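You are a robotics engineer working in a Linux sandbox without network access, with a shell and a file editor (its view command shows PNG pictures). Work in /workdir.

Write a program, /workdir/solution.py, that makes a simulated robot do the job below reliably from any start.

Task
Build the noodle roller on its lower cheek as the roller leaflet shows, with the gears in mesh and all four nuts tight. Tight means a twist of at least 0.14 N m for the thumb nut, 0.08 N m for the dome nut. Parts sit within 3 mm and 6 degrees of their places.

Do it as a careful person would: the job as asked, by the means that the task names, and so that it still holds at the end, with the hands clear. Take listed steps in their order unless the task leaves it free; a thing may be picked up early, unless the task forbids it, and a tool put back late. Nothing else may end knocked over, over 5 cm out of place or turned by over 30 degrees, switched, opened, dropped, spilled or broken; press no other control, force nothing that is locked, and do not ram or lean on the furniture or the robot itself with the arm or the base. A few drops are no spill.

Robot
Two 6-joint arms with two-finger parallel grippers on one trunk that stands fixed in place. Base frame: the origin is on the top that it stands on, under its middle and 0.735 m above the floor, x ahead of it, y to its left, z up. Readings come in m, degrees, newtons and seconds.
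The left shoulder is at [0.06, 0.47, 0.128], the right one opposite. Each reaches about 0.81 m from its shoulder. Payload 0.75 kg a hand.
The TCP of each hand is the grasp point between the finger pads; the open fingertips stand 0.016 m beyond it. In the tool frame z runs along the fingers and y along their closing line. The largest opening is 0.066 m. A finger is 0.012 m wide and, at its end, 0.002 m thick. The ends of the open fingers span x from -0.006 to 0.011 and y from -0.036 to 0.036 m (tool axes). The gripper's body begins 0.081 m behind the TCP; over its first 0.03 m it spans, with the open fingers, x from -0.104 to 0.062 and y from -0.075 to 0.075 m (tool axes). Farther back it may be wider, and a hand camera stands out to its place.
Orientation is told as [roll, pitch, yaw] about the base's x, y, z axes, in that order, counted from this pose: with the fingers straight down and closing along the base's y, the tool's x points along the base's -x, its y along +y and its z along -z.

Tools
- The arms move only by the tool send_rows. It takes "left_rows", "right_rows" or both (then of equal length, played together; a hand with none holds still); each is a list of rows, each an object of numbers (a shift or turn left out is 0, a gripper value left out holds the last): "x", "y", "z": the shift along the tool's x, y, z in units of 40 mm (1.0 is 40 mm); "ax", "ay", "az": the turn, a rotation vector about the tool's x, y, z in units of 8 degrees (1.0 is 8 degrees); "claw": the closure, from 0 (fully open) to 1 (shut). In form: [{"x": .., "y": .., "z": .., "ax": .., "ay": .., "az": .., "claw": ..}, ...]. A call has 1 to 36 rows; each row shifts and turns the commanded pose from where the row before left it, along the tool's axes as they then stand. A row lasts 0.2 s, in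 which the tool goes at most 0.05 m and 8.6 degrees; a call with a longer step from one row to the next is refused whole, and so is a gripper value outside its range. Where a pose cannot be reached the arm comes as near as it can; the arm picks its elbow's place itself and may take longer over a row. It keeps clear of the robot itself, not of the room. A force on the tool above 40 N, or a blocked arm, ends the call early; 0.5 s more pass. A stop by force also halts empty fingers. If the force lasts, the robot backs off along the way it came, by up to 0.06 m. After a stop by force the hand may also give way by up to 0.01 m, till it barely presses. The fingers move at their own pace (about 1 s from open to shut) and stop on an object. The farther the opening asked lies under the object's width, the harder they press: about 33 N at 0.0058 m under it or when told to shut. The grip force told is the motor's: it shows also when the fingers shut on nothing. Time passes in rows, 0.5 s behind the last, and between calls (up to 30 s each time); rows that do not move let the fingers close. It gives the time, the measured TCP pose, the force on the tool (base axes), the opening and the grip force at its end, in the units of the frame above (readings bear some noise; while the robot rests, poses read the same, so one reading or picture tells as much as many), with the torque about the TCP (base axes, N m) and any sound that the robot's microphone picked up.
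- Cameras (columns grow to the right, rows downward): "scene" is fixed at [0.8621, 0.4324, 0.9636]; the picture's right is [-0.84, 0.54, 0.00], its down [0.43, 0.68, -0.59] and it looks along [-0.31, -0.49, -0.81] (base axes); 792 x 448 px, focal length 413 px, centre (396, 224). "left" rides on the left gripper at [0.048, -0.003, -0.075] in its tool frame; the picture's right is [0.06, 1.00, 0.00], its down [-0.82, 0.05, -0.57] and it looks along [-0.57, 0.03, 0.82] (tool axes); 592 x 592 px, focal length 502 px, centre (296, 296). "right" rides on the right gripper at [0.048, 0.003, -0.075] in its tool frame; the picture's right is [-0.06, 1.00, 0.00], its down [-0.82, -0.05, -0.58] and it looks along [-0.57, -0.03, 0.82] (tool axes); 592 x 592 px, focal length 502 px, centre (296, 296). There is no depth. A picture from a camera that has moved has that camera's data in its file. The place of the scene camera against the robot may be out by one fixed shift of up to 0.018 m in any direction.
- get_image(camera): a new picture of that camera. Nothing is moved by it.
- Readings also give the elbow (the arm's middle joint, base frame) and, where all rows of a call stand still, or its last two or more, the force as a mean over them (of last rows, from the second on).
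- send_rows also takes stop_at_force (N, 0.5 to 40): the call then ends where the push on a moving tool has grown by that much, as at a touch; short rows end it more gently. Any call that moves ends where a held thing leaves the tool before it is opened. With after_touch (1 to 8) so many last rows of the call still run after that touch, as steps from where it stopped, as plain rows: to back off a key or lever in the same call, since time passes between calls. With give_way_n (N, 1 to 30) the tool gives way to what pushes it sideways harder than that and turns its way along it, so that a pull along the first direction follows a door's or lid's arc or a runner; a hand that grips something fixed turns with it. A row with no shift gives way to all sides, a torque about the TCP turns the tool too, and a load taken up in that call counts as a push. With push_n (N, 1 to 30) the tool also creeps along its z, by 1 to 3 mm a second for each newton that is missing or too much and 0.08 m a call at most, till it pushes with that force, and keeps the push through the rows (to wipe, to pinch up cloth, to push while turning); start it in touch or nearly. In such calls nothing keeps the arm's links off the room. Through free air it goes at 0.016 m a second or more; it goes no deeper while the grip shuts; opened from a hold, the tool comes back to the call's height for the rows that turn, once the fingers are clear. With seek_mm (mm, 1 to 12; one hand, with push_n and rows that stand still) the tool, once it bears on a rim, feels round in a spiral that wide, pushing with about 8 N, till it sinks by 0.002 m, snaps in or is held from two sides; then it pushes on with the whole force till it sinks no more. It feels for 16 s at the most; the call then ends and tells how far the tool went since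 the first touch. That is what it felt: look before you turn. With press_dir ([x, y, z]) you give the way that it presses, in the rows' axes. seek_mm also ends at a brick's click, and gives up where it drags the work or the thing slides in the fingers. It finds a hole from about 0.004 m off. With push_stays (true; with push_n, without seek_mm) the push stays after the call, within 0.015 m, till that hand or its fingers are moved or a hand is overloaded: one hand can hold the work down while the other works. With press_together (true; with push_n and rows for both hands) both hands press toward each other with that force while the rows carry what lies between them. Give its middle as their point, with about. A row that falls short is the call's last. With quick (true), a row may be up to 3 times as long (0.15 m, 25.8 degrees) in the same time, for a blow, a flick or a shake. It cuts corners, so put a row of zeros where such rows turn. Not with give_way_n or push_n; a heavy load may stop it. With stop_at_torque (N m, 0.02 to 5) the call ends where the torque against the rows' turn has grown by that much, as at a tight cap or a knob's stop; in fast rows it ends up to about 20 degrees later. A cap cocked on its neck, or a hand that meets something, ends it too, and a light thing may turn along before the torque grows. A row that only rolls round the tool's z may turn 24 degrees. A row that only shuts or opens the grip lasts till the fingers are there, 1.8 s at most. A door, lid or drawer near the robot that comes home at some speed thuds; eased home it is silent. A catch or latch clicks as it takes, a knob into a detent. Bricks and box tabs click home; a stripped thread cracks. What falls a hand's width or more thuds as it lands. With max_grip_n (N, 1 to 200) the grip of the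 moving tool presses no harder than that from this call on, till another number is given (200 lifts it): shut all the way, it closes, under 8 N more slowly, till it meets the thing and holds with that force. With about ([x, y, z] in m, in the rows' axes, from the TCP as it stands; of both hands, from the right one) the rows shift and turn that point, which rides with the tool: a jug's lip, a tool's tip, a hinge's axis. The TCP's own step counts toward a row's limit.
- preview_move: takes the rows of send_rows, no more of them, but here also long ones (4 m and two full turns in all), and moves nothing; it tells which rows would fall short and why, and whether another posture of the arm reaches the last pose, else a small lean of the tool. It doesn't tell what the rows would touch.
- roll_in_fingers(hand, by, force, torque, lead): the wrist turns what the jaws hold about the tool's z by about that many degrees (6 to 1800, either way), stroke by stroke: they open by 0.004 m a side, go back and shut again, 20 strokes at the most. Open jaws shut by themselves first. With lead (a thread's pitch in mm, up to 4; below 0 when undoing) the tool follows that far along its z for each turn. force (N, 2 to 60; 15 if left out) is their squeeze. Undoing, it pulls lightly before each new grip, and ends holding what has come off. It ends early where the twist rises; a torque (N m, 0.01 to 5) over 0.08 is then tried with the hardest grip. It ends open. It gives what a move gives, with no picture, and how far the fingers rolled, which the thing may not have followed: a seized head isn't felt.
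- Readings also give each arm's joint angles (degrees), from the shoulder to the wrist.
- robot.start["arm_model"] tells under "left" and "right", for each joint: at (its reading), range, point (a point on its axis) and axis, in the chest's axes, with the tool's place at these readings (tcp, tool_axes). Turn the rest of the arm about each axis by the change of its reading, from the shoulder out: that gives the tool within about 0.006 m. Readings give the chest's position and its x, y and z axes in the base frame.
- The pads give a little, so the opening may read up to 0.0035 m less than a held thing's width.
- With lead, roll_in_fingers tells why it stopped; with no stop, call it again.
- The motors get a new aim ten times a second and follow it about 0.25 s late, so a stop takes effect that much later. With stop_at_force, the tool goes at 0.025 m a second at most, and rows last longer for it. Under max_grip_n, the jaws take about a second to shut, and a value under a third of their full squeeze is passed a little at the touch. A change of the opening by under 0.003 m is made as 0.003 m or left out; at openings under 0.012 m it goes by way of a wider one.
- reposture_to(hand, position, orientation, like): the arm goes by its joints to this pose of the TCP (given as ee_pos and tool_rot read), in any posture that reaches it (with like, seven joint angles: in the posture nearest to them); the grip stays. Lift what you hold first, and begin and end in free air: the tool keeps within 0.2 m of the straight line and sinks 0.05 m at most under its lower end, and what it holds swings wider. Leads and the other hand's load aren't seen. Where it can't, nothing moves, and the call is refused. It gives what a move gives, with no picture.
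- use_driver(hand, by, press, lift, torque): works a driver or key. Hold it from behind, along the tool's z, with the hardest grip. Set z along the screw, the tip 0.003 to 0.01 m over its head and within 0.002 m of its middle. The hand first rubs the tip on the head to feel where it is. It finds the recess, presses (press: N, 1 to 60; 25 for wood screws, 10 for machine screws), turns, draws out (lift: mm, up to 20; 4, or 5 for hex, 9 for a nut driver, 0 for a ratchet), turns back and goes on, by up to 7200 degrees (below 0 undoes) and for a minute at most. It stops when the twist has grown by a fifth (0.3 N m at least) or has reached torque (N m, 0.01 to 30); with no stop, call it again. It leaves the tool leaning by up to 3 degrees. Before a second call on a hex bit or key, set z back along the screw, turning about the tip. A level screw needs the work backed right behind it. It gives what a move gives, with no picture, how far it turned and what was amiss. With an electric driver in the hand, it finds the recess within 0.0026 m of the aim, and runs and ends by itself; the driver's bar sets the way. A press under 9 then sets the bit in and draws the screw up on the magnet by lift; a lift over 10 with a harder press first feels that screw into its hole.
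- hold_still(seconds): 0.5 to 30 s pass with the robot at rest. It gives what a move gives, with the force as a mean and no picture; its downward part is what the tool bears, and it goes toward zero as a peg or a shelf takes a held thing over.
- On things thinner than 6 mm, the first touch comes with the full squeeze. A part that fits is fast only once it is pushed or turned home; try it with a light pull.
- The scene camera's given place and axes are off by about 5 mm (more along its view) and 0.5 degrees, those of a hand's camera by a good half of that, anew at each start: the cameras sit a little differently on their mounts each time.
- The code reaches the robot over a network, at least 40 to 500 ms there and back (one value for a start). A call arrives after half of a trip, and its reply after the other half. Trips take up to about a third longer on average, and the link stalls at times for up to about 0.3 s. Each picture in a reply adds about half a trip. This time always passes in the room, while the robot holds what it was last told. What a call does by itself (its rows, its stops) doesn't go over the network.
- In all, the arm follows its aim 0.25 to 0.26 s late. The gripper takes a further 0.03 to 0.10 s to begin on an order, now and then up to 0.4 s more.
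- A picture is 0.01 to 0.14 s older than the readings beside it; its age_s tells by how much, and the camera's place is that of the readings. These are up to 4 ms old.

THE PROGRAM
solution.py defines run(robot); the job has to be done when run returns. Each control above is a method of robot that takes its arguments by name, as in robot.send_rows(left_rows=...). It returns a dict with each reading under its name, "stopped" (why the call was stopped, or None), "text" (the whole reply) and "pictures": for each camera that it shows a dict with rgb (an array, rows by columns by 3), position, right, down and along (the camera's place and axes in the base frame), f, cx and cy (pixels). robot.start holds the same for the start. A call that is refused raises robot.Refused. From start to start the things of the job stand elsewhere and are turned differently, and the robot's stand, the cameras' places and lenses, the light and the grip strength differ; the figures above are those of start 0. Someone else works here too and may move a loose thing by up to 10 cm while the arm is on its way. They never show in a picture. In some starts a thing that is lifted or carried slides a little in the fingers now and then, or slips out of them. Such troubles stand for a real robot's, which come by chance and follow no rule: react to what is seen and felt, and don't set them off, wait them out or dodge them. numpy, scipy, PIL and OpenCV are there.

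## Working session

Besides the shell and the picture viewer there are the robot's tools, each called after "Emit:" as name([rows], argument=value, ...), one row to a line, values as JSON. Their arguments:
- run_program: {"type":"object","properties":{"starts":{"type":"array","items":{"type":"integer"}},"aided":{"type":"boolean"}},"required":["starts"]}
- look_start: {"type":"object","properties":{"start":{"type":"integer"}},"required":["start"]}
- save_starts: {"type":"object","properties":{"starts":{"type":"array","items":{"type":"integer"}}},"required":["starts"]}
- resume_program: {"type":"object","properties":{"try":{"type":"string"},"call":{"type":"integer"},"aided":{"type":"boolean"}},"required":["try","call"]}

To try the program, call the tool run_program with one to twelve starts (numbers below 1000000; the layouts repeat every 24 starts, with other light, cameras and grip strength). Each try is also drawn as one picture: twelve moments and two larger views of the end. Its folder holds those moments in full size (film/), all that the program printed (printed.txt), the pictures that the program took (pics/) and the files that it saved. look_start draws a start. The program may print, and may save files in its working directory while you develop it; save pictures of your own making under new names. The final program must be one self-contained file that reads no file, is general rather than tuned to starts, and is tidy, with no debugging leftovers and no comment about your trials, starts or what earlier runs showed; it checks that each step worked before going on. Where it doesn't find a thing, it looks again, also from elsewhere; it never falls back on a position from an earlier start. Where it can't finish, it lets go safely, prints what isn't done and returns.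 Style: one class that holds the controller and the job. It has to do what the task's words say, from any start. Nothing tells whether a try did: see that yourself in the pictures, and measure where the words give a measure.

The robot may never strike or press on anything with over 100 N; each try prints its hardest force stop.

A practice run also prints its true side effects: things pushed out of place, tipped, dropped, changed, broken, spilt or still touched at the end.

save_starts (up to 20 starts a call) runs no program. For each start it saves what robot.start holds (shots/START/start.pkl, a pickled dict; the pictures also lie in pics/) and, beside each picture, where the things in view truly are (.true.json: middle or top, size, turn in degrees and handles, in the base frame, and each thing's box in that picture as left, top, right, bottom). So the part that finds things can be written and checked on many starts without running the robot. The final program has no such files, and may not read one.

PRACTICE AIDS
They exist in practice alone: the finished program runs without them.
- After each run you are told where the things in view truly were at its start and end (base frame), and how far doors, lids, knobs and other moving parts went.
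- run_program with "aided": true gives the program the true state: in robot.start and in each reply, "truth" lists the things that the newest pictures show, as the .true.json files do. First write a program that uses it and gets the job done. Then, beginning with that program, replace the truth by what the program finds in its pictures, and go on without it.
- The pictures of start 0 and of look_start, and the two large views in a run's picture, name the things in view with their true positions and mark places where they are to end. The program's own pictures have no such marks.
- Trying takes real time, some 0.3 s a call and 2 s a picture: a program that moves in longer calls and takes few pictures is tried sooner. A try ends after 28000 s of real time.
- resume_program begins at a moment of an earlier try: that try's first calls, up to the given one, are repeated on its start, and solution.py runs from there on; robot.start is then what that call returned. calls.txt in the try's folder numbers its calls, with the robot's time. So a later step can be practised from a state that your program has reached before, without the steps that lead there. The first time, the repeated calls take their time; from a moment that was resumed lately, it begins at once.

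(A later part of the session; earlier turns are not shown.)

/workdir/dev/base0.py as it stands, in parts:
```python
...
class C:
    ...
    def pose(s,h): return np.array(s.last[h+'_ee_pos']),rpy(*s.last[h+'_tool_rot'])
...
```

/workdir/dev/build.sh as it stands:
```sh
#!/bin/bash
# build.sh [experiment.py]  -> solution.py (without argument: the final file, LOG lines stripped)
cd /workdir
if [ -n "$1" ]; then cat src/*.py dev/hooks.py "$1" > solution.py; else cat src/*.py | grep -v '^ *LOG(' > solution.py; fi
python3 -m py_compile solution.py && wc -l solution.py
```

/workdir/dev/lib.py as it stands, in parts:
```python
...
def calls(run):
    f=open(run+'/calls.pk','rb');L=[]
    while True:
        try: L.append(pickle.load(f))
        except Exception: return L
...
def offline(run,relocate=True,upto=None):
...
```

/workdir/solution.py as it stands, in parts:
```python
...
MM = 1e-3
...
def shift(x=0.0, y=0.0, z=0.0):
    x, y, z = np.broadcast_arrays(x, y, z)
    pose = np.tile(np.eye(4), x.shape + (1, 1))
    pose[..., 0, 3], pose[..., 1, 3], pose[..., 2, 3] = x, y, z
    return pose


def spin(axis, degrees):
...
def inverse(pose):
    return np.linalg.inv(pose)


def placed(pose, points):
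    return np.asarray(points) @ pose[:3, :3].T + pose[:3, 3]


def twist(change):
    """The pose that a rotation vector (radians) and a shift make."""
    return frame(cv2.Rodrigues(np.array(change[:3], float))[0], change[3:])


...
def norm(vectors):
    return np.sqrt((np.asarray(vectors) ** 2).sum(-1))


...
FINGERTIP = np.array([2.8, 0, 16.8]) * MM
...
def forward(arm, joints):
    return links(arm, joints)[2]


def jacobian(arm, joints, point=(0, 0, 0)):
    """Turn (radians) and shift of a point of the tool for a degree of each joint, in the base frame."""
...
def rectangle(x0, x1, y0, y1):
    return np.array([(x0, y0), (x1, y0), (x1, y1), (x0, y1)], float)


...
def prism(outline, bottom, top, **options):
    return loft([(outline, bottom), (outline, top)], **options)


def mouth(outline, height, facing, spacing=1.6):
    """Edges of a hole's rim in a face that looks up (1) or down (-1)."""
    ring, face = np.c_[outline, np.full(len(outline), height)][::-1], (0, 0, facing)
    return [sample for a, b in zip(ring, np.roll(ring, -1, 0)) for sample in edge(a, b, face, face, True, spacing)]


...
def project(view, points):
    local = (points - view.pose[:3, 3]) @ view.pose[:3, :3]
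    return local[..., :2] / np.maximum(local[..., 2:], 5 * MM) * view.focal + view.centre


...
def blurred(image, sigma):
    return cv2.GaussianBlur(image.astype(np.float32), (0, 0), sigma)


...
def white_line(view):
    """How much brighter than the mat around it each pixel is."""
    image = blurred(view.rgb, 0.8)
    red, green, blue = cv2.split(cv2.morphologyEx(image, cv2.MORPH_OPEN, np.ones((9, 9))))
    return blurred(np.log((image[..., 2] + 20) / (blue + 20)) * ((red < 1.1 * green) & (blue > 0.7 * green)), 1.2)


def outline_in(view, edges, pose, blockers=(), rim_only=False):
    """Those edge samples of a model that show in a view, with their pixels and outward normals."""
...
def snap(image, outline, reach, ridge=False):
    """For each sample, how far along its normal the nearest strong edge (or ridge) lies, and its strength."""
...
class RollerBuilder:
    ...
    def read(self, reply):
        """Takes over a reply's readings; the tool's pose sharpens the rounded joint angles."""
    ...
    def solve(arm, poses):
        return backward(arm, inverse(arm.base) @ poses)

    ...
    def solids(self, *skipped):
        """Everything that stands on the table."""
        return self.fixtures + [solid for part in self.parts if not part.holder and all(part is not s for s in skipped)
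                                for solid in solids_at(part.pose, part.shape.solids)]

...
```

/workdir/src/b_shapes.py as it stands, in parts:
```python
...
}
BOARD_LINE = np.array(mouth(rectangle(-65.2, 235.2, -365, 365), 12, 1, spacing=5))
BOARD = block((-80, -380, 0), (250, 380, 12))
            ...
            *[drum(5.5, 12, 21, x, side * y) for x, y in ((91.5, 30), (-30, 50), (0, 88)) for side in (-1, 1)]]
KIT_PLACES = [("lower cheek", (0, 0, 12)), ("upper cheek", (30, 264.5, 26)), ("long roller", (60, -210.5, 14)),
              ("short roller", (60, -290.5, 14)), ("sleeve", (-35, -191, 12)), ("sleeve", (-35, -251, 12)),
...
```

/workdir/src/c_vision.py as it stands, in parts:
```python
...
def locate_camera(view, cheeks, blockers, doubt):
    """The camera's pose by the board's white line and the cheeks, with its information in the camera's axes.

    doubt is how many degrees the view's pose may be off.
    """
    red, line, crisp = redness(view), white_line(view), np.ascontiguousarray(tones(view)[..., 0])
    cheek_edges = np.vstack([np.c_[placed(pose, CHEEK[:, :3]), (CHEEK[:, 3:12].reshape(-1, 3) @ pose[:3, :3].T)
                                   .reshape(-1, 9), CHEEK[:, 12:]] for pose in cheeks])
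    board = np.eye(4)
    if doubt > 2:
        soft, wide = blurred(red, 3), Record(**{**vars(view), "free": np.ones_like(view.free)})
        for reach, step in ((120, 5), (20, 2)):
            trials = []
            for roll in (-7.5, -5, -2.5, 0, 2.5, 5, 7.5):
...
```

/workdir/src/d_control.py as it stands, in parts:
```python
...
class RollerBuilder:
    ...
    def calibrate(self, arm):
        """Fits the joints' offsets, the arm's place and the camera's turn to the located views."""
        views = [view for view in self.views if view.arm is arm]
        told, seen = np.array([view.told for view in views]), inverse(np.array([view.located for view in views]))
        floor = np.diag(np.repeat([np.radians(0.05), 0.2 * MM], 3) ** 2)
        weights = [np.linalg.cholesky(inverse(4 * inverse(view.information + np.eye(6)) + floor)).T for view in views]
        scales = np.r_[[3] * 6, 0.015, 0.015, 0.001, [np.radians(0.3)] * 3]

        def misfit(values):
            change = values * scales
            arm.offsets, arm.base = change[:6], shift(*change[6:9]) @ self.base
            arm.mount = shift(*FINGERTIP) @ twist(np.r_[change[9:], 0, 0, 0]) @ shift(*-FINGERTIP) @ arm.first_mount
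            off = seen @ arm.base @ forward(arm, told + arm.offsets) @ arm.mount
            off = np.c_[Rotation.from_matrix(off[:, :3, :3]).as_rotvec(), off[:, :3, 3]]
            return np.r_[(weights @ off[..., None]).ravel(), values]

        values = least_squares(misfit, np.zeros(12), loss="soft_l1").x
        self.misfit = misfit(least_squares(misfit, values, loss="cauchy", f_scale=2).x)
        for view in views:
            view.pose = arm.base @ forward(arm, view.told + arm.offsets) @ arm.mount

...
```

Emit:
run_program(starts=[1,2,3,4,7,10,11,15,19,21,22,23], aided=true)

```text
start 1: the program ran to its end; ended at 173 s after 130 calls; force stops 0; side effects: none; picture: runs/010_start1/film.png
truly, at the start (base frame, m): bush middle [0.52, -0.375, 0.02], turned 162.0 degrees; bush middle [0.738, -0.352, 0.012], turned 85.0 degrees; bush middle [0.624, -0.357, 0.02], turned -108.0 degrees; upper cheek middle [0.552, 0.24, 0.031], turned 89.0 degrees; bush middle [0.513, -0.161, 0.02], turned -13.0 degrees; spacer sleeve middle [0.447, -0.213, 0.062], turned 89.0 degrees; short roller middle [0.54, -0.315, 0.081], turned 89.0 degrees; spacer sleeve middle [0.445, -0.333, 0.062], turned 89.0 degrees; gear middle [0.676, -0.049, 0.017], turned 55.0 degrees; long roller middle [0.542, -0.235, 0.094], turned 89.0 degrees; gear middle [0.476, 0.121, 0.017], turned -93.0 degrees; spacer sleeve middle [0.446, -0.273, 0.062], turned 89.0 degrees; crank middle [0.722, 0.189, 0.031], turned -91.0 degrees; thumb nut middle [0.655, 0.076, 0.02], turned 114.0 degrees; thumb nut middle [0.591, 0.115, 0.02], turned -179.0 degrees; thumb nut middle [0.635, 0.397, 0.008], turned 67.0 degrees
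truly, at the end (base frame, m): bush middle [0.52, -0.375, 0.02], turned 162.0 degrees; bush middle [0.738, -0.352, 0.012], turned 85.0 degrees; bush middle [0.624, -0.357, 0.02], turned -108.0 degrees; upper cheek middle [0.552, 0.24, 0.031], turned 89.0 degrees; bush middle [0.513, -0.161, 0.02], turned -13.0 degrees; spacer sleeve middle [0.447, -0.213, 0.062], turned 89.0 degrees; short roller middle [0.54, -0.315, 0.081], turned 89.0 degrees; spacer sleeve middle [0.445, -0.333, 0.062], turned 89.0 degrees; gear middle [0.676, -0.049, 0.017], turned 55.0 degrees; long roller middle [0.542, -0.235, 0.094], turned 89.0 degrees; gear middle [0.476, 0.121, 0.017], turned -93.0 degrees; spacer sleeve middle [0.446, -0.273, 0.062], turned 89.0 degrees; crank middle [0.722, 0.189, 0.031], turned -91.0 degrees; thumb nut middle [0.655, 0.076, 0.02], turned 114.0 degrees; thumb nut middle [0.591, 0.115, 0.02], turned -179.0 degrees; thumb nut middle [0.635, 0.397, 0.008], turned 67.0 degrees

start 2: the program ran to its end; ended at 190 s after 136 calls; force stops 0; side effects: none; picture: runs/010_start2/film.png
truly, at the start (base frame, m): bush middle [0.524, -0.142, 0.02], turned 125.0 degrees; bush middle [0.525, -0.422, 0.013], turned -178.0 degrees; bush middle [0.655, 0.046, 0.02], turned 76.0 degrees; upper cheek middle [0.54, 0.236, 0.031], turned 92.0 degrees; bush middle [0.736, -0.293, 0.02], turned 22.0 degrees; spacer sleeve middle [0.461, -0.222, 0.062], turned 92.0 degrees; short roller middle [0.559, -0.319, 0.081], turned 92.0 degrees; spacer sleeve middle [0.465, -0.342, 0.062], turned 92.0 degrees; gear middle [0.622, -0.152, 0.017], turned -80.0 degrees; long roller middle [0.556, -0.239, 0.094], turned 92.0 degrees; gear middle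 [0.462, 0.213, 0.017], turned -168.0 degrees; spacer sleeve middle [0.463, -0.282, 0.062], turned 92.0 degrees; crank middle [0.716, 0.159, 0.031], turned -132.0 degrees; thumb nut middle [0.465, 0.114, 0.02], turned -3.0 degrees; thumb nut middle [0.525, 0.398, 0.008], turned -87.0 degrees; thumb nut middle [0.477, 0.36, 0.014], turned 174.0 degrees
truly, at the end (base frame, m): bush middle [0.524, -0.142, 0.02], turned 125.0 degrees; bush middle [0.525, -0.422, 0.013], turned -178.0 degrees; bush middle [0.655, 0.046, 0.02], turned 76.0 degrees; upper cheek middle [0.54, 0.236, 0.031], turned 92.0 degrees; bush middle [0.736, -0.293, 0.02], turned 22.0 degrees; spacer sleeve middle [0.461, -0.222, 0.062], turned 92.0 degrees; short roller middle [0.559, -0.319, 0.081], turned 92.0 degrees; spacer sleeve middle [0.465, -0.342, 0.062], turned 92.0 degrees; gear middle [0.622, -0.152, 0.017], turned -80.0 degrees; long roller middle [0.556, -0.239, 0.094], turned 92.0 degrees; gear middle [0.462, 0.213, 0.017], turned -168.0 degrees; spacer sleeve middle [0.463, -0.282, 0.062], turned 92.0 degrees; crank middle [0.716, 0.159, 0.031], turned -132.0 degrees; thumb nut middle [0.465, 0.114, 0.02], turned -3.0 degrees; thumb nut middle [0.525, 0.398, 0.008], turned -87.0 degrees; thumb nut middle [0.477, 0.36, 0.014], turned 174.0 degrees

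start 3: the program ran to its end; ended at 232 s after 147 calls; force stops 0; side effects: none; picture: runs/010_start3/film.png
truly, at the start (base frame, m): bush middle [0.419, -0.179, 0.02], turned -102.0 degrees; bush middle [0.614, -0.303, 0.02], turned -14.0 degrees; bush middle [0.616, -0.053, 0.02], turned -95.0 degrees; upper cheek middle [0.479, 0.222, 0.031], turned 91.0 degrees; bush middle [0.481, -0.163, 0.02], turned -162.0 degrees; spacer sleeve middle [0.389, -0.234, 0.062], turned 91.0 degrees; short roller middle [0.485, -0.333, 0.081], turned 91.0 degrees; spacer sleeve middle [0.391, -0.354, 0.062], turned 91.0 degrees; gear middle [0.589, -0.113, 0.017], turned 52.0 degrees; long roller middle [0.484, -0.253, 0.094], turned 91.0 degrees; gear middle [0.355, 0.335, 0.017], turned -114.0 degrees; spacer sleeve middle [0.39, -0.294, 0.062], turned 91.0 degrees; crank middle [0.677, 0.093, 0.016], turned 52.0 degrees; thumb nut middle [0.558, 0.338, 0.02], turned -120.0 degrees; thumb nut middle [0.659, 0.203, 0.02], turned -73.0 degrees; thumb nut middle [0.356, 0.035, 0.02], turned -9.0 degrees
truly, at the end (base frame, m): bush middle [0.419, -0.179, 0.02], turned -102.0 degrees; bush middle [0.614, -0.303, 0.02], turned -14.0 degrees; bush middle [0.616, -0.053, 0.02], turned -95.0 degrees; upper cheek middle [0.479, 0.222, 0.031], turned 91.0 degrees; bush middle [0.481, -0.163, 0.02], turned -162.0 degrees; spacer sleeve middle [0.389, -0.234, 0.062], turned 91.0 degrees; short roller middle [0.485, -0.333, 0.081], turned 91.0 degrees; spacer sleeve middle [0.391, -0.354, 0.062], turned 91.0 degrees; gear middle [0.589, -0.113, 0.017], turned 52.0 degrees; long roller middle [0.484, -0.253, 0.094], turned 91.0 degrees; gear middle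 [0.355, 0.335, 0.017], turned -114.0 degrees; spacer sleeve middle [0.39, -0.294, 0.062], turned 91.0 degrees; crank middle [0.677, 0.093, 0.016], turned 52.0 degrees; thumb nut middle [0.558, 0.338, 0.02], turned -120.0 degrees; thumb nut middle [0.576, 0.148, 0.02], turned -67.0 degrees; thumb nut middle [0.356, 0.035, 0.02], turned -9.0 degrees

start 4: the program ran to its end; ended at 226 s after 142 calls; force stops 0; side effects: none; picture: runs/010_start4/film.png
truly, at the start (base frame, m): bush middle [0.325, -0.375, 0.008], turned 8.0 degrees; bush middle [0.349, -0.098, 0.02], turned 83.0 degrees; bush middle [0.629, -0.19, 0.02], turned 21.0 degrees; upper cheek middle [0.49, 0.302, 0.031], turned 86.0 degrees; bush middle [0.399, -0.257, 0.02], turned 85.0 degrees; spacer sleeve middle [0.366, -0.146, 0.062], turned 86.0 degrees; short roller middle [0.455, -0.252, 0.081], turned 86.0 degrees; spacer sleeve middle [0.359, -0.266, 0.062], turned 86.0 degrees; gear middle [0.625, 0.035, 0.017], turned 93.0 degrees; long roller middle [0.46, -0.172, 0.094], turned 86.0 degrees; gear middle [0.686, 0.352, 0.015], turned -105.0 degrees; spacer sleeve middle [0.363, -0.206, 0.062], turned 86.0 degrees; crank middle [0.652, 0.254, 0.031], turned 171.0 degrees; thumb nut middle [0.338, 0.295, 0.01], turned -51.0 degrees; thumb nut middle [0.55, 0.081, 0.02], turned 173.0 degrees; thumb nut middle [0.355, 0.372, 0.02], turned -167.0 degrees
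truly, at the end (base frame, m): bush middle [0.325, -0.375, 0.008], turned 8.0 degrees; bush middle [0.349, -0.098, 0.02], turned 83.0 degrees; bush middle [0.629, -0.19, 0.02], turned 21.0 degrees; upper cheek middle [0.49, 0.302, 0.031], turned 86.0 degrees; bush middle [0.399, -0.257, 0.02], turned 85.0 degrees; spacer sleeve middle [0.366, -0.146, 0.062], turned 86.0 degrees; short roller middle [0.455, -0.252, 0.081], turned 86.0 degrees; spacer sleeve middle [0.359, -0.266, 0.062], turned 86.0 degrees; gear middle [0.625, 0.035, 0.017], turned 93.0 degrees; long roller middle [0.46, -0.172, 0.094], turned 86.0 degrees; gear middle [0.686, 0.352, 0.015], turned -105.0 degrees; spacer sleeve middle [0.363, -0.206, 0.062], turned 86.0 degrees; crank middle [0.652, 0.254, 0.031], turned 171.0 degrees; thumb nut middle [0.338, 0.295, 0.01], turned -51.0 degrees; thumb nut middle [0.55, 0.081, 0.02], turned 173.0 degrees; thumb nut middle [0.355, 0.372, 0.02], turned -167.0 degrees

start 7: the program ran to its end; ended at 228 s after 147 calls; force stops 0; side effects: none; picture: runs/010_start7/film.png
truly, at the start (base frame, m): bush middle [0.63, -0.309, 0.02], turned -72.0 degrees; bush middle [0.337, -0.323, 0.011], turned -75.0 degrees; bush middle [0.564, -0.08, 0.02], turned 163.0 degrees; upper cheek middle [0.447, 0.29, 0.031], turned 94.0 degrees; bush middle [0.422, 0.144, 0.02], turned 93.0 degrees; spacer sleeve middle [0.382, -0.171, 0.062], turned 94.0 degrees; short roller middle [0.483, -0.264, 0.081], turned 94.0 degrees; spacer sleeve middle [0.39, -0.29, 0.062], turned 94.0 degrees; gear middle [0.296, 0.373, 0.015], turned 63.0 degrees; long roller middle [0.478, -0.184, 0.094], turned 94.0 degrees; gear middle [0.585, 0.01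, 0.017], turned -107.0 degrees; spacer sleeve middle [0.386, -0.23, 0.062], turned 94.0 degrees; crank middle [0.601, 0.272, 0.031], turned 88.0 degrees; thumb nut middle [0.345, 0.263, 0.02], turned 52.0 degrees; thumb nut middle [0.595, 0.364, 0.02], turned 150.0 degrees; thumb nut middle [0.329, 0.201, 0.02], turned 10.0 degrees
truly, at the end (base frame, m): bush middle [0.63, -0.309, 0.02], turned -72.0 degrees; bush middle [0.337, -0.323, 0.011], turned -75.0 degrees; bush middle [0.564, -0.08, 0.02], turned 163.0 degrees; upper cheek middle [0.447, 0.29, 0.031], turned 94.0 degrees; bush middle [0.422, 0.144, 0.02], turned 93.0 degrees; spacer sleeve middle [0.382, -0.171, 0.062], turned 94.0 degrees; short roller middle [0.483, -0.264, 0.081], turned 94.0 degrees; spacer sleeve middle [0.39, -0.29, 0.062], turned 94.0 degrees; gear middle [0.296, 0.373, 0.015], turned 63.0 degrees; long roller middle [0.478, -0.184, 0.094], turned 94.0 degrees; gear middle [0.585, 0.01, 0.017], turned -107.0 degrees; spacer sleeve middle [0.386, -0.23, 0.062], turned 94.0 degrees; crank middle [0.601, 0.272, 0.031], turned 88.0 degrees; thumb nut middle [0.345, 0.263, 0.02], turned 52.0 degrees; thumb nut middle [0.595, 0.364, 0.02], turned 150.0 degrees; thumb nut middle [0.329, 0.201, 0.02], turned 10.0 degrees

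start 10: the program ran to its end; ended at 180 s after 130 calls; force stops 0; side effects: none; picture: runs/010_start10/film.png
truly, at the start (base frame, m): bush middle [0.431, -0.196, 0.02], turned 70.0 degrees; bush middle [0.318, -0.437, 0.02], turned 149.0 degrees; bush middle [0.475, -0.458, 0.02], turned -146.0 degrees; upper cheek middle [0.464, 0.184, 0.031], turned 88.0 degrees; bush middle [0.523, -0.361, 0.02], turned -124.0 degrees; spacer sleeve middle [0.353, -0.268, 0.062], turned 88.0 degrees; short roller middle [0.445, -0.371, 0.081], turned 88.0 degrees; spacer sleeve middle [0.35, -0.388, 0.062], turned 88.0 degrees; gear middle [0.661, 0.266, 0.014], turned -79.0 degrees; long roller middle [0.448, -0.291, 0.094], turned 88.0 degrees; gear middle [0.578, 0.304, 0.013], turned 145.0 degrees; spacer sleeve middle [0.352, -0.328, 0.062], turned 88.0 degrees; crank middle [0.651, 0.212, 0.024], turned 176.0 degrees; thumb nut middle [0.358, -0.201, 0.02], turned -85.0 degrees; thumb nut middle [0.334, -0.071, 0.02], turned -163.0 degrees; thumb nut middle [0.576, 0.05, 0.02], turned 126.0 degrees
truly, at the end (base frame, m): bush middle [0.431, -0.196, 0.02], turned 70.0 degrees; bush middle [0.318, -0.437, 0.02], turned 149.0 degrees; bush middle [0.475, -0.458, 0.02], turned -146.0 degrees; upper cheek middle [0.464, 0.184, 0.031], turned 88.0 degrees; bush middle [0.523, -0.361, 0.02], turned -124.0 degrees; spacer sleeve middle [0.353, -0.268, 0.062], turned 88.0 degrees; short roller middle [0.445, -0.371, 0.081], turned 88.0 degrees; spacer sleeve middle [0.35, -0.388, 0.062], turned 88.0 degrees; gear middle [0.661, 0.266, 0.014], turned -79.0 degrees; long roller middle [0.448, -0.291, 0.094], turned 88.0 degrees; gear middle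 [0.578, 0.304, 0.013], turned 145.0 degrees; spacer sleeve middle [0.352, -0.328, 0.062], turned 88.0 degrees; crank middle [0.651, 0.212, 0.024], turned 176.0 degrees; thumb nut middle [0.358, -0.201, 0.02], turned -85.0 degrees; thumb nut middle [0.334, -0.071, 0.02], turned -163.0 degrees; thumb nut middle [0.576, 0.05, 0.02], turned 126.0 degrees

start 11: the program ran to its end; ended at 152 s after 123 calls; force stops 0; side effects: none; picture: runs/010_start11/film.png
truly, at the start (base frame, m): bush middle [0.338, -0.387, 0.02], turned -146.0 degrees; bush middle [0.48, -0.382, 0.02], turned -78.0 degrees; bush middle [0.58, -0.197, 0.02], turned -141.0 degrees; upper cheek middle [0.438, 0.238, 0.031], turned 91.0 degrees; bush middle [0.352, 0.104, 0.02], turned 21.0 degrees; spacer sleeve middle [0.348, -0.218, 0.062], turned 91.0 degrees; short roller middle [0.444, -0.317, 0.081], turned 91.0 degrees; spacer sleeve middle [0.349, -0.338, 0.062], turned 91.0 degrees; gear middle [0.381, 0.357, 0.015], turned -13.0 degrees; long roller middle [0.443, -0.237, 0.094], turned 91.0 degrees; gear middle [0.594, 0.282, 0.017], turned -162.0 degrees; spacer sleeve middle [0.348, -0.278, 0.062], turned 91.0 degrees; crank middle [0.661, 0.205, 0.009], turned -103.0 degrees; thumb nut middle [0.286, 0.265, 0.01], turned 173.0 degrees; thumb nut middle [0.467, 0.112, 0.02], turned 60.0 degrees; thumb nut middle [0.315, 0.329, 0.02], turned -19.0 degrees
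truly, at the end (base frame, m): bush middle [0.338, -0.387, 0.02], turned -146.0 degrees; bush middle [0.48, -0.382, 0.02], turned -78.0 degrees; bush middle [0.58, -0.197, 0.02], turned -141.0 degrees; upper cheek middle [0.438, 0.238, 0.031], turned 91.0 degrees; bush middle [0.352, 0.104, 0.02], turned 21.0 degrees; spacer sleeve middle [0.348, -0.218, 0.062], turned 91.0 degrees; short roller middle [0.444, -0.317, 0.081], turned 91.0 degrees; spacer sleeve middle [0.349, -0.338, 0.062], turned 91.0 degrees; gear middle [0.381, 0.357, 0.015], turned -13.0 degrees; long roller middle [0.443, -0.237, 0.094], turned 91.0 degrees; gear middle [0.594, 0.282, 0.017], turned -162.0 degrees; spacer sleeve middle [0.348, -0.278, 0.062], turned 91.0 degrees; crank middle [0.661, 0.205, 0.009], turned -103.0 degrees; thumb nut middle [0.286, 0.265, 0.01], turned 173.0 degrees; thumb nut middle [0.467, 0.112, 0.02], turned 60.0 degrees; thumb nut middle [0.315, 0.329, 0.02], turned -19.0 degrees

start 15: the program ran to its end; ended at 157 s after 129 calls; force stops 0; side effects: none; picture: runs/010_start15/film.png
truly, at the start (base frame, m): bush middle [0.717, -0.208, 0.008], turned 142.0 degrees; bush middle [0.639, -0.319, 0.02], turned 140.0 degrees; bush middle [0.585, -0.011, 0.02], turned -100.0 degrees; upper cheek middle [0.469, 0.214, 0.031], turned 92.0 degrees; bush middle [0.654, -0.124, 0.02], turned 149.0 degrees; spacer sleeve middle [0.389, -0.244, 0.062], turned 92.0 degrees; short roller middle [0.487, -0.341, 0.081], turned 92.0 degrees; spacer sleeve middle [0.393, -0.364, 0.062], turned 92.0 degrees; gear middle [0.545, 0.086, 0.017], turned -167.0 degrees; long roller middle [0.484, -0.261, 0.094], turned 92.0 degrees; gear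 middle [0.431, 0.08, 0.017], turned 73.0 degrees; spacer sleeve middle [0.391, -0.304, 0.062], turned 92.0 degrees; crank middle [0.326, 0.195, 0.025], turned 158.0 degrees; thumb nut middle [0.375, 0.061, 0.02], turned 120.0 degrees; thumb nut middle [0.625, 0.039, 0.02], turned -9.0 degrees; thumb nut middle [0.648, 0.207, 0.02], turned 44.0 degrees
truly, at the end (base frame, m): bush middle [0.717, -0.208, 0.008], turned 142.0 degrees; bush middle [0.639, -0.319, 0.02], turned 140.0 degrees; bush middle [0.585, -0.011, 0.02], turned -100.0 degrees; upper cheek middle [0.469, 0.214, 0.031], turned 92.0 degrees; bush middle [0.654, -0.124, 0.02], turned 149.0 degrees; spacer sleeve middle [0.389, -0.244, 0.062], turned 92.0 degrees; short roller middle [0.487, -0.341, 0.081], turned 92.0 degrees; spacer sleeve middle [0.393, -0.364, 0.062], turned 92.0 degrees; gear middle [0.545, 0.086, 0.017], turned -167.0 degrees; long roller middle [0.484, -0.261, 0.094], turned 92.0 degrees; gear middle [0.431, 0.08, 0.017], turned 73.0 degrees; spacer sleeve middle [0.391, -0.304, 0.062], turned 92.0 degrees; crank middle [0.326, 0.195, 0.025], turned 158.0 degrees; thumb nut middle [0.375, 0.061, 0.02], turned 120.0 degrees; thumb nut middle [0.625, 0.039, 0.02], turned -9.0 degrees; thumb nut middle [0.648, 0.207, 0.02], turned 44.0 degrees

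start 19: the program ran to its end; ended at 163 s after 117 calls; force stops 0; side effects: none; picture: runs/010_start19/film.png
truly, at the start (base frame, m): bush middle [0.412, -0.323, 0.02], turned 162.0 degrees; bush middle [0.629, -0.38, 0.02], turned -43.0 degrees; bush middle [0.697, -0.235, 0.008], turned -91.0 degrees; upper cheek middle [0.476, 0.227, 0.031], turned 88.0 degrees; bush middle [0.561, -0.342, 0.02], turned 17.0 degrees; spacer sleeve middle [0.368, -0.226, 0.062], turned 88.0 degrees; short roller middle [0.46, -0.328, 0.081], turned 88.0 degrees; spacer sleeve middle [0.364, -0.346, 0.062], turned 88.0 degrees; gear middle [0.554, 0.006, 0.017], turned -41.0 degrees; long roller middle [0.462, -0.248, 0.094], turned 88.0 degrees; gear middle [0.66, 0.059, 0.017], turned -81.0 degrees; spacer sleeve middle [0.366, -0.286, 0.062], turned 88.0 degrees; crank middle [0.686, 0.313, 0.015], turned -72.0 degrees; thumb nut middle [0.611, -0.02, 0.02], turned -47.0 degrees; thumb nut middle [0.61, 0.147, 0.02], turned 35.0 degrees; thumb nut middle [0.398, 0.086, 0.02], turned 10.0 degrees
truly, at the end (base frame, m): bush middle [0.412, -0.323, 0.02], turned 162.0 degrees; bush middle [0.629, -0.38, 0.02], turned -43.0 degrees; bush middle [0.697, -0.235, 0.008], turned -91.0 degrees; upper cheek middle [0.476, 0.227, 0.031], turned 88.0 degrees; bush middle [0.561, -0.342, 0.02], turned 17.0 degrees; spacer sleeve middle [0.368, -0.226, 0.062], turned 88.0 degrees; short roller middle [0.46, -0.328, 0.081], turned 88.0 degrees; spacer sleeve middle [0.364, -0.346, 0.062], turned 88.0 degrees; gear middle [0.554, 0.006, 0.017], turned -41.0 degrees; long roller middle [0.462, -0.248, 0.094], turned 88.0 degrees; gear middle [0.66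, 0.059, 0.017], turned -81.0 degrees; spacer sleeve middle [0.366, -0.286, 0.062], turned 88.0 degrees; crank middle [0.686, 0.313, 0.015], turned -72.0 degrees; thumb nut middle [0.611, -0.02, 0.02], turned -47.0 degrees; thumb nut middle [0.61, 0.147, 0.02], turned 35.0 degrees; thumb nut middle [0.398, 0.086, 0.02], turned 10.0 degrees

start 21: the program ran to its end; ended at 204 s after 130 calls; force stops 0; side effects: none; picture: runs/010_start21/film.png
truly, at the start (base frame, m): bush middle [0.527, -0.196, 0.02], turned -90.0 degrees; bush middle [0.358, -0.372, 0.02], turned -72.0 degrees; bush middle [0.637, 0.065, 0.02], turned -92.0 degrees; upper cheek middle [0.52, 0.242, 0.031], turned 86.0 degrees; bush middle [0.503, -0.382, 0.02], turned 38.0 degrees; spacer sleeve middle [0.391, -0.205, 0.062], turned 86.0 degrees; short roller middle [0.478, -0.311, 0.081], turned 86.0 degrees; spacer sleeve middle [0.382, -0.324, 0.062], turned 86.0 degrees; gear middle [0.631, 0.166, 0.017], turned 94.0 degrees; long roller middle [0.484, -0.232, 0.094], turned 86.0 degrees; gear middle [0.642, -0.097, 0.017], turned -160.0 degrees; spacer sleeve middle [0.386, -0.265, 0.062], turned 86.0 degrees; crank middle [0.576, -0.022, 0.031], turned 45.0 degrees; thumb nut middle [0.53, 0.368, 0.011], turned -159.0 degrees; thumb nut middle [0.392, 0.101, 0.02], turned 31.0 degrees; thumb nut middle [0.438, 0.331, 0.02], turned 81.0 degrees
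truly, at the end (base frame, m): bush middle [0.527, -0.196, 0.02], turned -90.0 degrees; bush middle [0.358, -0.372, 0.02], turned -72.0 degrees; bush middle [0.637, 0.065, 0.02], turned -92.0 degrees; upper cheek middle [0.52, 0.242, 0.031], turned 86.0 degrees; bush middle [0.503, -0.382, 0.02], turned 38.0 degrees; spacer sleeve middle [0.391, -0.205, 0.062], turned 86.0 degrees; short roller middle [0.478, -0.311, 0.081], turned 86.0 degrees; spacer sleeve middle [0.382, -0.324, 0.062], turned 86.0 degrees; gear middle [0.631, 0.166, 0.017], turned 94.0 degrees; long roller middle [0.484, -0.232, 0.094], turned 86.0 degrees; gear middle [0.642, -0.097, 0.017], turned -160.0 degrees; spacer sleeve middle [0.386, -0.265, 0.062], turned 86.0 degrees; crank middle [0.576, -0.022, 0.031], turned 45.0 degrees; thumb nut middle [0.53, 0.368, 0.011], turned -159.0 degrees; thumb nut middle [0.392, 0.101, 0.02], turned 31.0 degrees; thumb nut middle [0.438, 0.331, 0.02], turned 81.0 degrees

start 22: the program ran to its end; ended at 186 s after 135 calls; force stops 0; side effects: none; picture: runs/010_start22/film.png
truly, at the start (base frame, m): bush middle [0.48, -0.304, 0.02], turned -112.0 degrees; bush middle [0.583, 0.069, 0.02], turned -118.0 degrees; bush middle [0.578, -0.196, 0.02], turned 153.0 degrees; upper cheek middle [0.484, 0.307, 0.031], turned 87.0 degrees; bush middle [0.371, -0.084, 0.02], turned 168.0 degrees; spacer sleeve middle [0.365, -0.143, 0.062], turned 87.0 degrees; short roller middle [0.455, -0.247, 0.081], turned 87.0 degrees; spacer sleeve middle [0.359, -0.262, 0.062], turned 87.0 degrees; gear middle [0.668, 0.045, 0.013], turned -21.0 degrees; long roller middle [0.459, -0.167, 0.094], turned 87.0 degrees; gear middle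 [0.539, -0.042, 0.017], turned 96.0 degrees; spacer sleeve middle [0.362, -0.203, 0.062], turned 87.0 degrees; crank middle [0.612, 0.244, 0.031], turned -60.0 degrees; thumb nut middle [0.442, 0.192, 0.02], turned 81.0 degrees; thumb nut middle [0.644, 0.425, 0.011], turned 26.0 degrees; thumb nut middle [0.34, 0.425, 0.013], turned 84.0 degrees
truly, at the end (base frame, m): bush middle [0.48, -0.304, 0.02], turned -112.0 degrees; bush middle [0.583, 0.069, 0.02], turned -118.0 degrees; bush middle [0.578, -0.196, 0.02], turned 153.0 degrees; upper cheek middle [0.484, 0.307, 0.031], turned 87.0 degrees; bush middle [0.371, -0.084, 0.02], turned 168.0 degrees; spacer sleeve middle [0.365, -0.143, 0.062], turned 87.0 degrees; short roller middle [0.455, -0.247, 0.081], turned 87.0 degrees; spacer sleeve middle [0.359, -0.262, 0.062], turned 87.0 degrees; gear middle [0.668, 0.045, 0.013], turned -21.0 degrees; long roller middle [0.459, -0.167, 0.094], turned 87.0 degrees; gear middle [0.539, -0.042, 0.017], turned 96.0 degrees; spacer sleeve middle [0.362, -0.203, 0.062], turned 87.0 degrees; crank middle [0.612, 0.244, 0.031], turned -60.0 degrees; thumb nut middle [0.442, 0.192, 0.02], turned 81.0 degrees; thumb nut middle [0.644, 0.425, 0.011], turned 26.0 degrees; thumb nut middle [0.34, 0.425, 0.013], turned 84.0 degrees

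start 23: the program ran to its end; ended at 217 s after 155 calls; force stops 0; side effects: none; picture: runs/010_start23/film.png
truly, at the start (base frame, m): bush middle [0.525, -0.269, 0.02], turned 6.0 degrees; bush middle [0.505, -0.151, 0.02], turned -138.0 degrees; bush middle [0.678, -0.192, 0.008], turned -95.0 degrees; upper cheek middle [0.528, 0.248, 0.031], turned 83.0 degrees; bush middle [0.587, 0.032, 0.02], turned 7.0 degrees; spacer sleeve middle [0.378, -0.192, 0.062], turned 83.0 degrees; short roller middle [0.46, -0.303, 0.081], turned 83.0 degrees; spacer sleeve middle [0.363, -0.312, 0.062], turned 83.0 degrees; gear middle [0.721, 0.163, 0.012], turned -42.0 degrees; long roller middle [0.47, -0.224, 0.094], turned 83.0 degrees; gear middle [0.683, -0.079, 0.015], turned -51.0 degrees; spacer sleeve middle [0.371, -0.252, 0.062], turned 83.0 degrees; crank middle [0.688, 0.059, 0.024], turned 127.0 degrees; thumb nut middle [0.576, -0.031, 0.02], turned -71.0 degrees; thumb nut middle [0.658, 0.271, 0.02], turned 103.0 degrees; thumb nut middle [0.459, 0.383, 0.012], turned 106.0 degrees
truly, at the end (base frame, m): bush middle [0.525, -0.269, 0.02], turned 6.0 degrees; bush middle [0.505, -0.151, 0.02], turned -138.0 degrees; bush middle [0.678, -0.192, 0.008], turned -95.0 degrees; upper cheek middle [0.528, 0.248, 0.031], turned 83.0 degrees; bush middle [0.587, 0.032, 0.02], turned 7.0 degrees; spacer sleeve middle [0.378, -0.192, 0.062], turned 83.0 degrees; short roller middle [0.46, -0.303, 0.081], turned 83.0 degrees; spacer sleeve middle [0.363, -0.312, 0.062], turned 83.0 degrees; gear middle [0.721, 0.163, 0.012], turned -42.0 degrees; long roller middle [0.47, -0.224, 0.094], turned 83.0 degrees; gear middle [0.683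, -0.079, 0.015], turned -51.0 degrees; spacer sleeve middle [0.371, -0.252, 0.062], turned 83.0 degrees; crank middle [0.688, 0.059, 0.024], turned 127.0 degrees; thumb nut middle [0.576, -0.031, 0.02], turned -71.0 degrees; thumb nut middle [0.658, 0.271, 0.02], turned 103.0 degrees; thumb nut middle [0.459, 0.383, 0.012], turned 106.0 degrees
```

```bash
cd /workdir; cut -c1-200 runs/010_start*/log.txt | head -50; du -sh runs
```

```text
[49 63s] left [-0.56 -0.19  0.39 -0.13  0.28 -1.86] [ -9.77 -10.52  -1.2 ] [ 43.91  -4.37 -73.42] [1.61 1.94 1.45 2.07 1.67 1.5  2.05 1.76 1.14 1.64 1.   1.39 2.74 2.66]
[92 112s] right [ 0.29 -0.03  0.1   1.3  -2.37 -1.92] [-10.41 -10.68  -0.54] [ 46.43  -0.07 -75.19] [1.07 1.52 2.15 1.84 0.66 0.98 0.82 1.71 2.78 2.04 4.48 5.36 0.65 2.19]
[48 59s] left [-0.11 -0.04 -0.58 -0.14  3.25 -0.06] [23.   -5.73 -4.9 ] [ 48.36  -0.76 -73.91] [1.41 1.39 0.91 1.86 1.61 1.35 1.63 1.45 1.9  1.5  1.79 1.1  2.63 1.71]
[91 106s] right [ 0.8   0.18 -0.18 -2.27  1.1   1.36] [17.58 -2.13 -0.93] [ 45.64   0.67 -74.43] [1.65 1.69 0.75 2.75 1.1  0.63 1.23 1.19 1.89 2.11 6.47 4.85 2.14 2.82]
[48 58s] left [ 0.05 -0.19 -0.32 -1.2   0.96  0.66] [-9.64  3.51 -3.83] [ 43.88  -3.39 -71.19] [2.24 1.17 0.91 1.98 1.71 1.36 2.16 1.69 1.51 2.36 2.15 1.53 2.32 1.56]
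[91 102s] right [0.23 0.01 0.03 0.2  0.34 2.33] [-5.38  5.57 -0.45] [ 51.52   0.53 -79.75] [1.59 1.21 1.24 1.08 0.34 0.84 0.9  0.78 2.02 0.4  2.23 5.14 0.95 1.68]
[48 56s] left [-0.31 -0.43  0.49  0.42 -0.11 -1.21] [-3.92  3.76 -1.42] [ 48.06  -1.51 -71.72] [2.17 0.88 0.79 1.77 2.44 1.85 1.54 1.61 1.62 0.99 1.19 2.38 2.17 2.22]
[91 100s] right [ 0.39 -0.    0.07 -0.57  2.37 -1.98] [ 5.79  3.97 -0.97] [ 48.14   2.25 -71.19] [0.69 1.59 1.63 2.14 0.54 0.46 1.65 1.   2.15 1.08 1.1  5.68 0.94 1.79]
[48 64s] left [-0.72 -0.14 -0.53 -0.07  1.73  0.2 ] [-12.88 -11.    -4.66] [ 49.59  -3.75 -75.56] [2.95 1.69 1.26 1.31 1.84 2.35 2.12 1.57 2.57 2.59 1.57 0.86 1.91 1.62]
[91 114s] right [ 1.83 -0.13  0.25 -3.29 -0.89  1.45] [-6.46 -6.94 -1.38] [ 47.11   2.27 -77.21] [2.5  2.66 1.04 3.14 1.5  1.11 1.57 0.7  2.29 1.9  6.24 1.28 1.37 2.66]
[48 56s] left [ 1.54  0.16 -0.18 -4.84  1.39 -4.05] [14.58  6.36 -1.93] [ 41.78  -3.62 -70.86] [2.18 3.32 0.96 3.46 2.52 2.11 1.49 1.77 2.29 2.58 3.73 3.12 4.81 2.49]
[92 117s] right [-1.02  0.13 -0.66  3.14  1.74 -2.07] [12.48  9.45 -1.54] [ 49.19   3.56 -77.19] [2.07 1.91 1.43 0.58 0.39 3.43 2.81 1.66 4.78 2.61 5.74 4.22 2.62 3.3 ]
[49 81s] left [ 0.49  0.11 -0.06 -2.51 -0.49 -1.09] [-18.94  -8.06  -1.45] [ 51.05  -3.55 -81.62] [2.11 2.41 1.26 2.5  2.1  0.99 1.38 1.73 1.83 1.68 2.56 2.74 3.36 1.48]
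[92 138s] right [ 0.32  0.19 -0.08 -0.31 -2.4   0.9 ] [-21.9   -4.15  -0.87] [ 46.76   4.14 -77.17] [2.39 2.42 1.15 2.54 1.82 1.85 1.54 0.9  3.6  2.32 6.41 6.46 1.52 3.08]
[48 62s] left [ 1.25 -0.02 -0.26 -2.95  0.77 -3.42] [24.62 -0.39 -3.06] [ 49.79  -2.71 -80.36] [1.14 1.5  1.48 2.39 1.5  0.83 2.11 1.38 2.31 1.34 1.39 1.68 3.49 1.73]
[91 114s] right [-0.91  0.03 -0.04  1.96  0.74  4.54] [22.35  3.19 -9.14] [ 49.82   1.9  -80.64] [ 9.7   1.22  3.15  0.92  4.28  1.71  1.    2.    5.38  2.69 10.24 10.07  5.61  4.57]
[48 57s] left [-0.67 -0.53  0.06  0.97  0.91 -1.93] [14.07  9.33 -5.82] [ 41.8   -2.31 -74.12] [3.54 2.28 1.81 1.14 2.26 2.11 2.47 2.13 2.49 3.42 2.03 1.34 2.36 2.21]
[91 103s] right [ 1.46  0.16  0.19 -3.49  0.97 -1.04] [20.85 13.15 -0.18] [ 46.21   3.87 -78.28] [1.39 3.25 1.47 1.02 0.97 0.83 0.83 1.19 2.14 0.79 6.7  6.4  2.44 3.55]
[48 77s] left [-0.75 -0.33 -0.26  1.49 -0.1  -1.79] [ -0.72 -12.18  -4.68] [ 45.37  -0.49 -72.45] [1.94 2.45 1.95 1.84 1.82 1.72 2.04 1.93 2.19 2.32 2.58 1.27 2.39 2.38]
[91 140s] right [-0.28 -0.18 -0.09  2.    1.07 -1.15] [  8.32 -14.16  -1.87] [ 48.58   1.98 -76.83] [2.2  1.94 1.67 0.83 0.8  2.68 1.87 1.41 3.11 2.68 5.58 4.33 2.25 1.85]
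[48 72s] left [-0.26  0.12 -0.93  0.66  2.88  1.04] [-4.14 10.38 -5.01] [ 42.74  -0.61 -74.71] [3.39 2.04 1.55 1.54 2.03 2.29 2.14 1.53 3.39 2.04 1.86 1.13 2.65 1.84]
[92 142s] right [ 0.11 -0.04 -0.06 -0.18 -0.66 -1.71] [-11.    10.93  -1.16] [ 47.39   2.92 -76.37] [1.29 1.66 2.   1.49 0.64 0.86 1.35 1.46 1.55 1.45 5.3  5.93 0.61 1.8 ]
[48 72s] left [-0.87 -0.2  -0.5  -0.61 -0.84 -3.55] [-2.62 -9.94 -4.71] [ 45.56  -0.38 -75.95] [3.08 2.03 1.76 1.95 1.72 2.18 2.56 1.75 3.84 2.54 2.   1.13 2.86 2.59]
[91 132s] right [ 0.64 -0.17 -0.09  1.94  1.89 -0.97] [ 26.07 -13.18  -1.25] [ 46.39   6.21 -76.5 ] [1.79 1.7  1.28 1.81 1.   2.94 1.61 1.35 8.04 1.23 4.75 1.74 1.73 2.72]
773M	runs
```

```bash
cd /workdir
rm -rf runs/0*/pics runs/00[2-8]*/film; cat > dev/bundle.py <<'E'
exec(open('/workdir/dev/lib.py').read())
names='a b c d e f i j x0 x1 y0 y1 zl ux uy uyaw rh rr bias'.split()
g=np.array([24,82,10,21,70,76,46,86,-65.2,235.2,-365,365,12,30,264.5,0,9.8,5,0.])
def model(g):
    a,b,c,d,e,f,i,j,x0,x1,y0,y1,zl,ux,uy,uyaw,rh,rr,_=g
    hp=[(j,i),(f,i),(e,d),(a,d),(a,b-c),(a-c,b),(-a+c,b),(-a,b-c)];O=np.array(hp+[(x,-y) for x,y in hp[::-1]])
    E=np.array(prism(O,0,10,spacing=2.51,ends=(False,True)))
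    return [(E,shift(0,0,.012),0),(E,shift(ux*MM,uy*MM,.026)@spin('z',uyaw),0),(np.array(mouth(rectangle(x0,x1,y0,y1),zl,1,spacing=5.01)),np.eye(4),1)]
def campose(arm,v,x):
    m=shift(*FINGERTIP)@twist(x[9:15])@shift(*-FINGERTIP)@arm.mount
    q=v.told+arm.offsets+x[:6];q=q-np.r_[0,x[15:19],0]*jacobian(arm,q,(0,0,-.1))[5]*100
    return shift(*x[6:9])@arm.base@forward(arm,q)@m
A=[]
for r in sorted(glob.glob('runs/010*'))[:12]:
    job=offline(r,upto=28)
    for arm in job.arms.values():
        V=[v for v in job.views if v.arm is arm]
        for v in V: v.line=white_line(v).astype(np.float16);v.red=v.rgb[...,0].copy();del v.rgb
        A.append(Record(arm=arm,V=V,x=np.zeros(19),sol=job.solids()))
free=[0,2,3,4,5,6,8,9,10,11,12,13,14,15,18];st=np.r_[[1e-3]*6,[1e-5]*9,[1e-3]*4]
for it in range(4):
    M=model(g);dM=[[placed(p2,e2[:,:3])-placed(p,e[:,:3]) for (e,p,_),(e2,p2,_) in zip(M,model(g+np.eye(len(g))[k]*1e-3))] for k in free]
    H=np.eye(len(free))*1e-2;b=np.zeros(len(free))
    for a in A:
        R,JX,JG,W=[],[],[],[]
        for v in a.V:
            v.pose=campose(a.arm,v,a.x);vs=[Record(pose=campose(a.arm,v,a.x+e*st),focal=v.focal,centre=v.centre) for e in np.eye(19)]
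            for m,(e,p,ridge) in enumerate(M):
                o=outline_in(v,e,p,a.sol,rim_only=not ridge)
                if len(o.points)<3: continue
                off,s=snap(v.line.astype(np.float32) if ridge else blurred(v.red,.8),o,2.5,ridge=ridge);P=placed(p,o.points)
                idx=np.array([np.flatnonzero((e[:,:3]==q).all(1))[0] for q in o.points])
                r=off-(0 if ridge else g[18]);R.append(r);W.append((s>(.06 if ridge else 8))*(norm(P-v.pose[:3,3])<.5)/(1+(r/.4)**2))
                JX.append(np.array([((project(u,P)-o.pixels)*o.normals).sum(1) for u in vs]).T/st)
                J=np.array([((project(v,P+d[m][idx])-o.pixels)*o.normals).sum(1)*1e3 for d in dM]).T;J[:,-1]=0 if ridge else 1;JG.append(J)
        W=np.concatenate(W);R=np.concatenate(R);a.res=np.median(abs(R[W>0]));R=R*W;JX=np.vstack(JX)*W[:,None];JG=np.vstack(JG)*W[:,None]
        pr=1/np.r_[[3]*6,.02,.02,.01,[.005]*3,[.005]*3,[.3]*4]**2
        a.Hi=inverse(JX.T@JX+np.diag(pr));a.b=JX.T@R-pr*a.x;a.C=JX.T@JG
        H+=JG.T@JG-a.C.T@a.Hi@a.C;b+=JG.T@R-a.C.T@a.Hi@a.b
    d=np.linalg.solve(H,b);g[free]+=d
    for a in A: a.x=a.x+a.Hi@(a.b-a.C@d)
    print(dict(zip(names,g.round(2).tolist())),np.array([a.res for a in A]))
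X=np.array([np.r_[a.arm.offsets[1:3]+a.x[1:3],(a.arm.base[2,3]+a.x[8])*1e3,np.degrees(a.x[9:12]),a.x[12:15]*1e3,a.x[15:]] for a in A])
print('o2 o3 bz rot3 shift3 flex4');print(np.median(X[::2],0),X[::2].std(0));print(np.median(X[1::2],0),X[1::2].std(0))
print(np.array([(l.arm.base[:2,3]+l.x[6:8]-r.arm.base[:2,3]-r.x[6:8])*1e3 for l,r in zip(A[::2],A[1::2])]).T)
E
time python3 dev/bundle.py
```

```text
{'a': 24.01, 'b': 82.0, 'c': 10.05, 'd': 21.02, 'e': 69.91, 'f': 76.03, 'i': 45.97, 'j': 86.0, 'x0': -65.38, 'x1': 235.69, 'y0': -365.32, 'y1': 365.62, 'zl': 11.8, 'ux': 30.01, 'uy': 264.75, 'uyaw': -0.0, 'rh': 9.8, 'rr': 5.0, 'bias': 0.13} [0.46 0.38 0.36 0.28 0.41 0.29 0.36 0.27 0.46 0.35 0.58 0.44 0.4  0.44 0.36 0.76 0.52 0.29 0.54 0.57 0.44 0.29 0.57 0.46]
{'a': 24.01, 'b': 82.0, 'c': 10.06, 'd': 21.02, 'e': 69.89, 'f': 76.06, 'i': 45.96, 'j': 86.0, 'x0': -65.44, 'x1': 235.92, 'y0': -365.48, 'y1': 365.88, 'zl': 11.76, 'ux': 30.02, 'uy': 264.88, 'uyaw': -0.01, 'rh': 9.8, 'rr': 5.0, 'bias': 0.2} [0.19 0.18 0.18 0.12 0.24 0.1  0.21 0.13 0.23 0.17 0.39 0.27 0.22 0.27 0.17 0.48 0.26 0.2  0.33 0.31 0.24 0.2  0.32 0.24]
{'a': 24.01, 'b': 82.0, 'c': 10.07, 'd': 21.02, 'e': 69.89, 'f': 76.07, 'i': 45.97, 'j': 86.0, 'x0': -65.46, 'x1': 236.05, 'y0': -365.56, 'y1': 366.02, 'zl': 11.74, 'ux': 30.03, 'uy': 264.95, 'uyaw': -0.01, 'rh': 9.8, 'rr': 5.0, 'bias': 0.25} [0.13 0.14 0.16 0.1  0.19 0.09 0.17 0.13 0.18 0.1  0.29 0.19 0.19 0.23 0.15 0.36 0.19 0.18 0.25 0.21 0.19 0.16 0.24 0.19]
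{'a': 24.01, 'b': 82.0, 'c': 10.06, 'd': 21.02, 'e': 69.89, 'f': 76.08, 'i': 45.97, 'j': 86.0, 'x0': -65.47, 'x1': 236.14, 'y0': -365.6, 'y1': 366.1, 'zl': 11.73, 'ux': 30.04, 'uy': 264.99, 'uyaw': -0.01, 'rh': 9.8, 'rr': 5.0, 'bias': 0.27} [0.12 0.13 0.17 0.1  0.17 0.09 0.15 0.13 0.17 0.1  0.25 0.17 0.2  0.2  0.15 0.27 0.17 0.18 0.2  0.18 0.19 0.13 0.21 0.17]
o2 o3 bz rot3 shift3 flex4
[ 0.15 -0.29 -1.92 -0.03 -0.05  0.    0.66 -0.16 -0.25 -0.11  0.   -0.    0.02] [0.19 0.36 0.96 0.06 0.03 0.   0.22 0.32 0.35 0.1  0.12 0.11 0.1 ]
[-0.08 -0.13 -1.45  0.01 -0.01  0.    0.73  0.07 -0.36 -0.02 -0.03  0.04 -0.05] [0.31 0.29 1.28 0.1  0.11 0.   1.05 0.82 2.08 0.14 0.08 0.07 0.03]
[[  0.42   5.47  -4.91 -10.87  -7.91   3.4    3.     2.55  -7.73  -9.08   6.19 -28.32]
 [  1.54  -1.74  -0.71   1.23  -2.51  -1.54  -2.13  -1.09  -1.9    1.98   0.58   3.33]]
real	0m32.092s
user	0m30.673s
sys	0m2.881s
```

```bash
cd /workdir; sed -i 's/rectangle(-65.2, 235.2, -365, 365), 12,/rectangle(-65.5, 236.2, -365.7, 366.2), 11.75,/; s/(30, 264.5, 26)/(30, 265, 26)/' src/b_shapes.py; sed -i 's/np.ascontiguousarray(tones(view)\[..., 0\])/blurred((view.rgb[..., 0] \/ 160) ** 2, 0.8)/' src/c_vision.py; sed -i 's/0.015, 0.015, 0.001,/0.02, 0.02, 0.003,/' src/d_control.py;  sed -i 's/-65.2,235.2,-365,365,12,30,264.5/-65.5,236.2,-365.7,366.2,11.75,30,265/; s/blurred(v.red,.8)/blurred(255*(v.red\/255)**2.2,.8)/; s/else 8))/else 4))/' dev/bundle.py; python3 dev/bundle.py | tail -6
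```

```text
{'a': 24.0, 'b': 82.0, 'c': 10.06, 'd': 21.01, 'e': 69.92, 'f': 76.06, 'i': 45.97, 'j': 86.0, 'x0': -65.48, 'x1': 236.27, 'y0': -365.66, 'y1': 366.2, 'zl': 11.74, 'ux': 30.05, 'uy': 265.04, 'uyaw': -0.01, 'rh': 9.8, 'rr': 5.0, 'bias': 0.07} [0.12 0.13 0.17 0.1  0.15 0.08 0.13 0.12 0.16 0.09 0.28 0.17 0.2  0.18 0.15 0.29 0.16 0.19 0.18 0.16 0.18 0.11 0.19 0.17]
o2 o3 bz rot3 shift3 flex4
[ 0.11 -0.3  -1.67 -0.04 -0.08 -0.    0.59 -0.18 -0.27 -0.09 -0.02 -0.01  0.  ] [0.18 0.35 0.87 0.05 0.03 0.   0.2  0.33 0.37 0.08 0.11 0.11 0.09]
[-0.09 -0.05 -1.25  0.03 -0.07  0.    0.68  0.06 -0.2   0.03 -0.02  0.04 -0.06] [0.32 0.28 1.41 0.09 0.1  0.   1.02 0.82 1.89 0.15 0.09 0.07 0.05]
[[  0.39   5.43  -5.04 -10.53  -8.11   3.13   2.33   2.51  -7.71  -9.06   6.01 -29.19]
 [  1.72  -1.51  -0.51   1.18  -2.3   -1.68  -2.36  -0.99  -1.86   1.98   0.66   3.71]]
```

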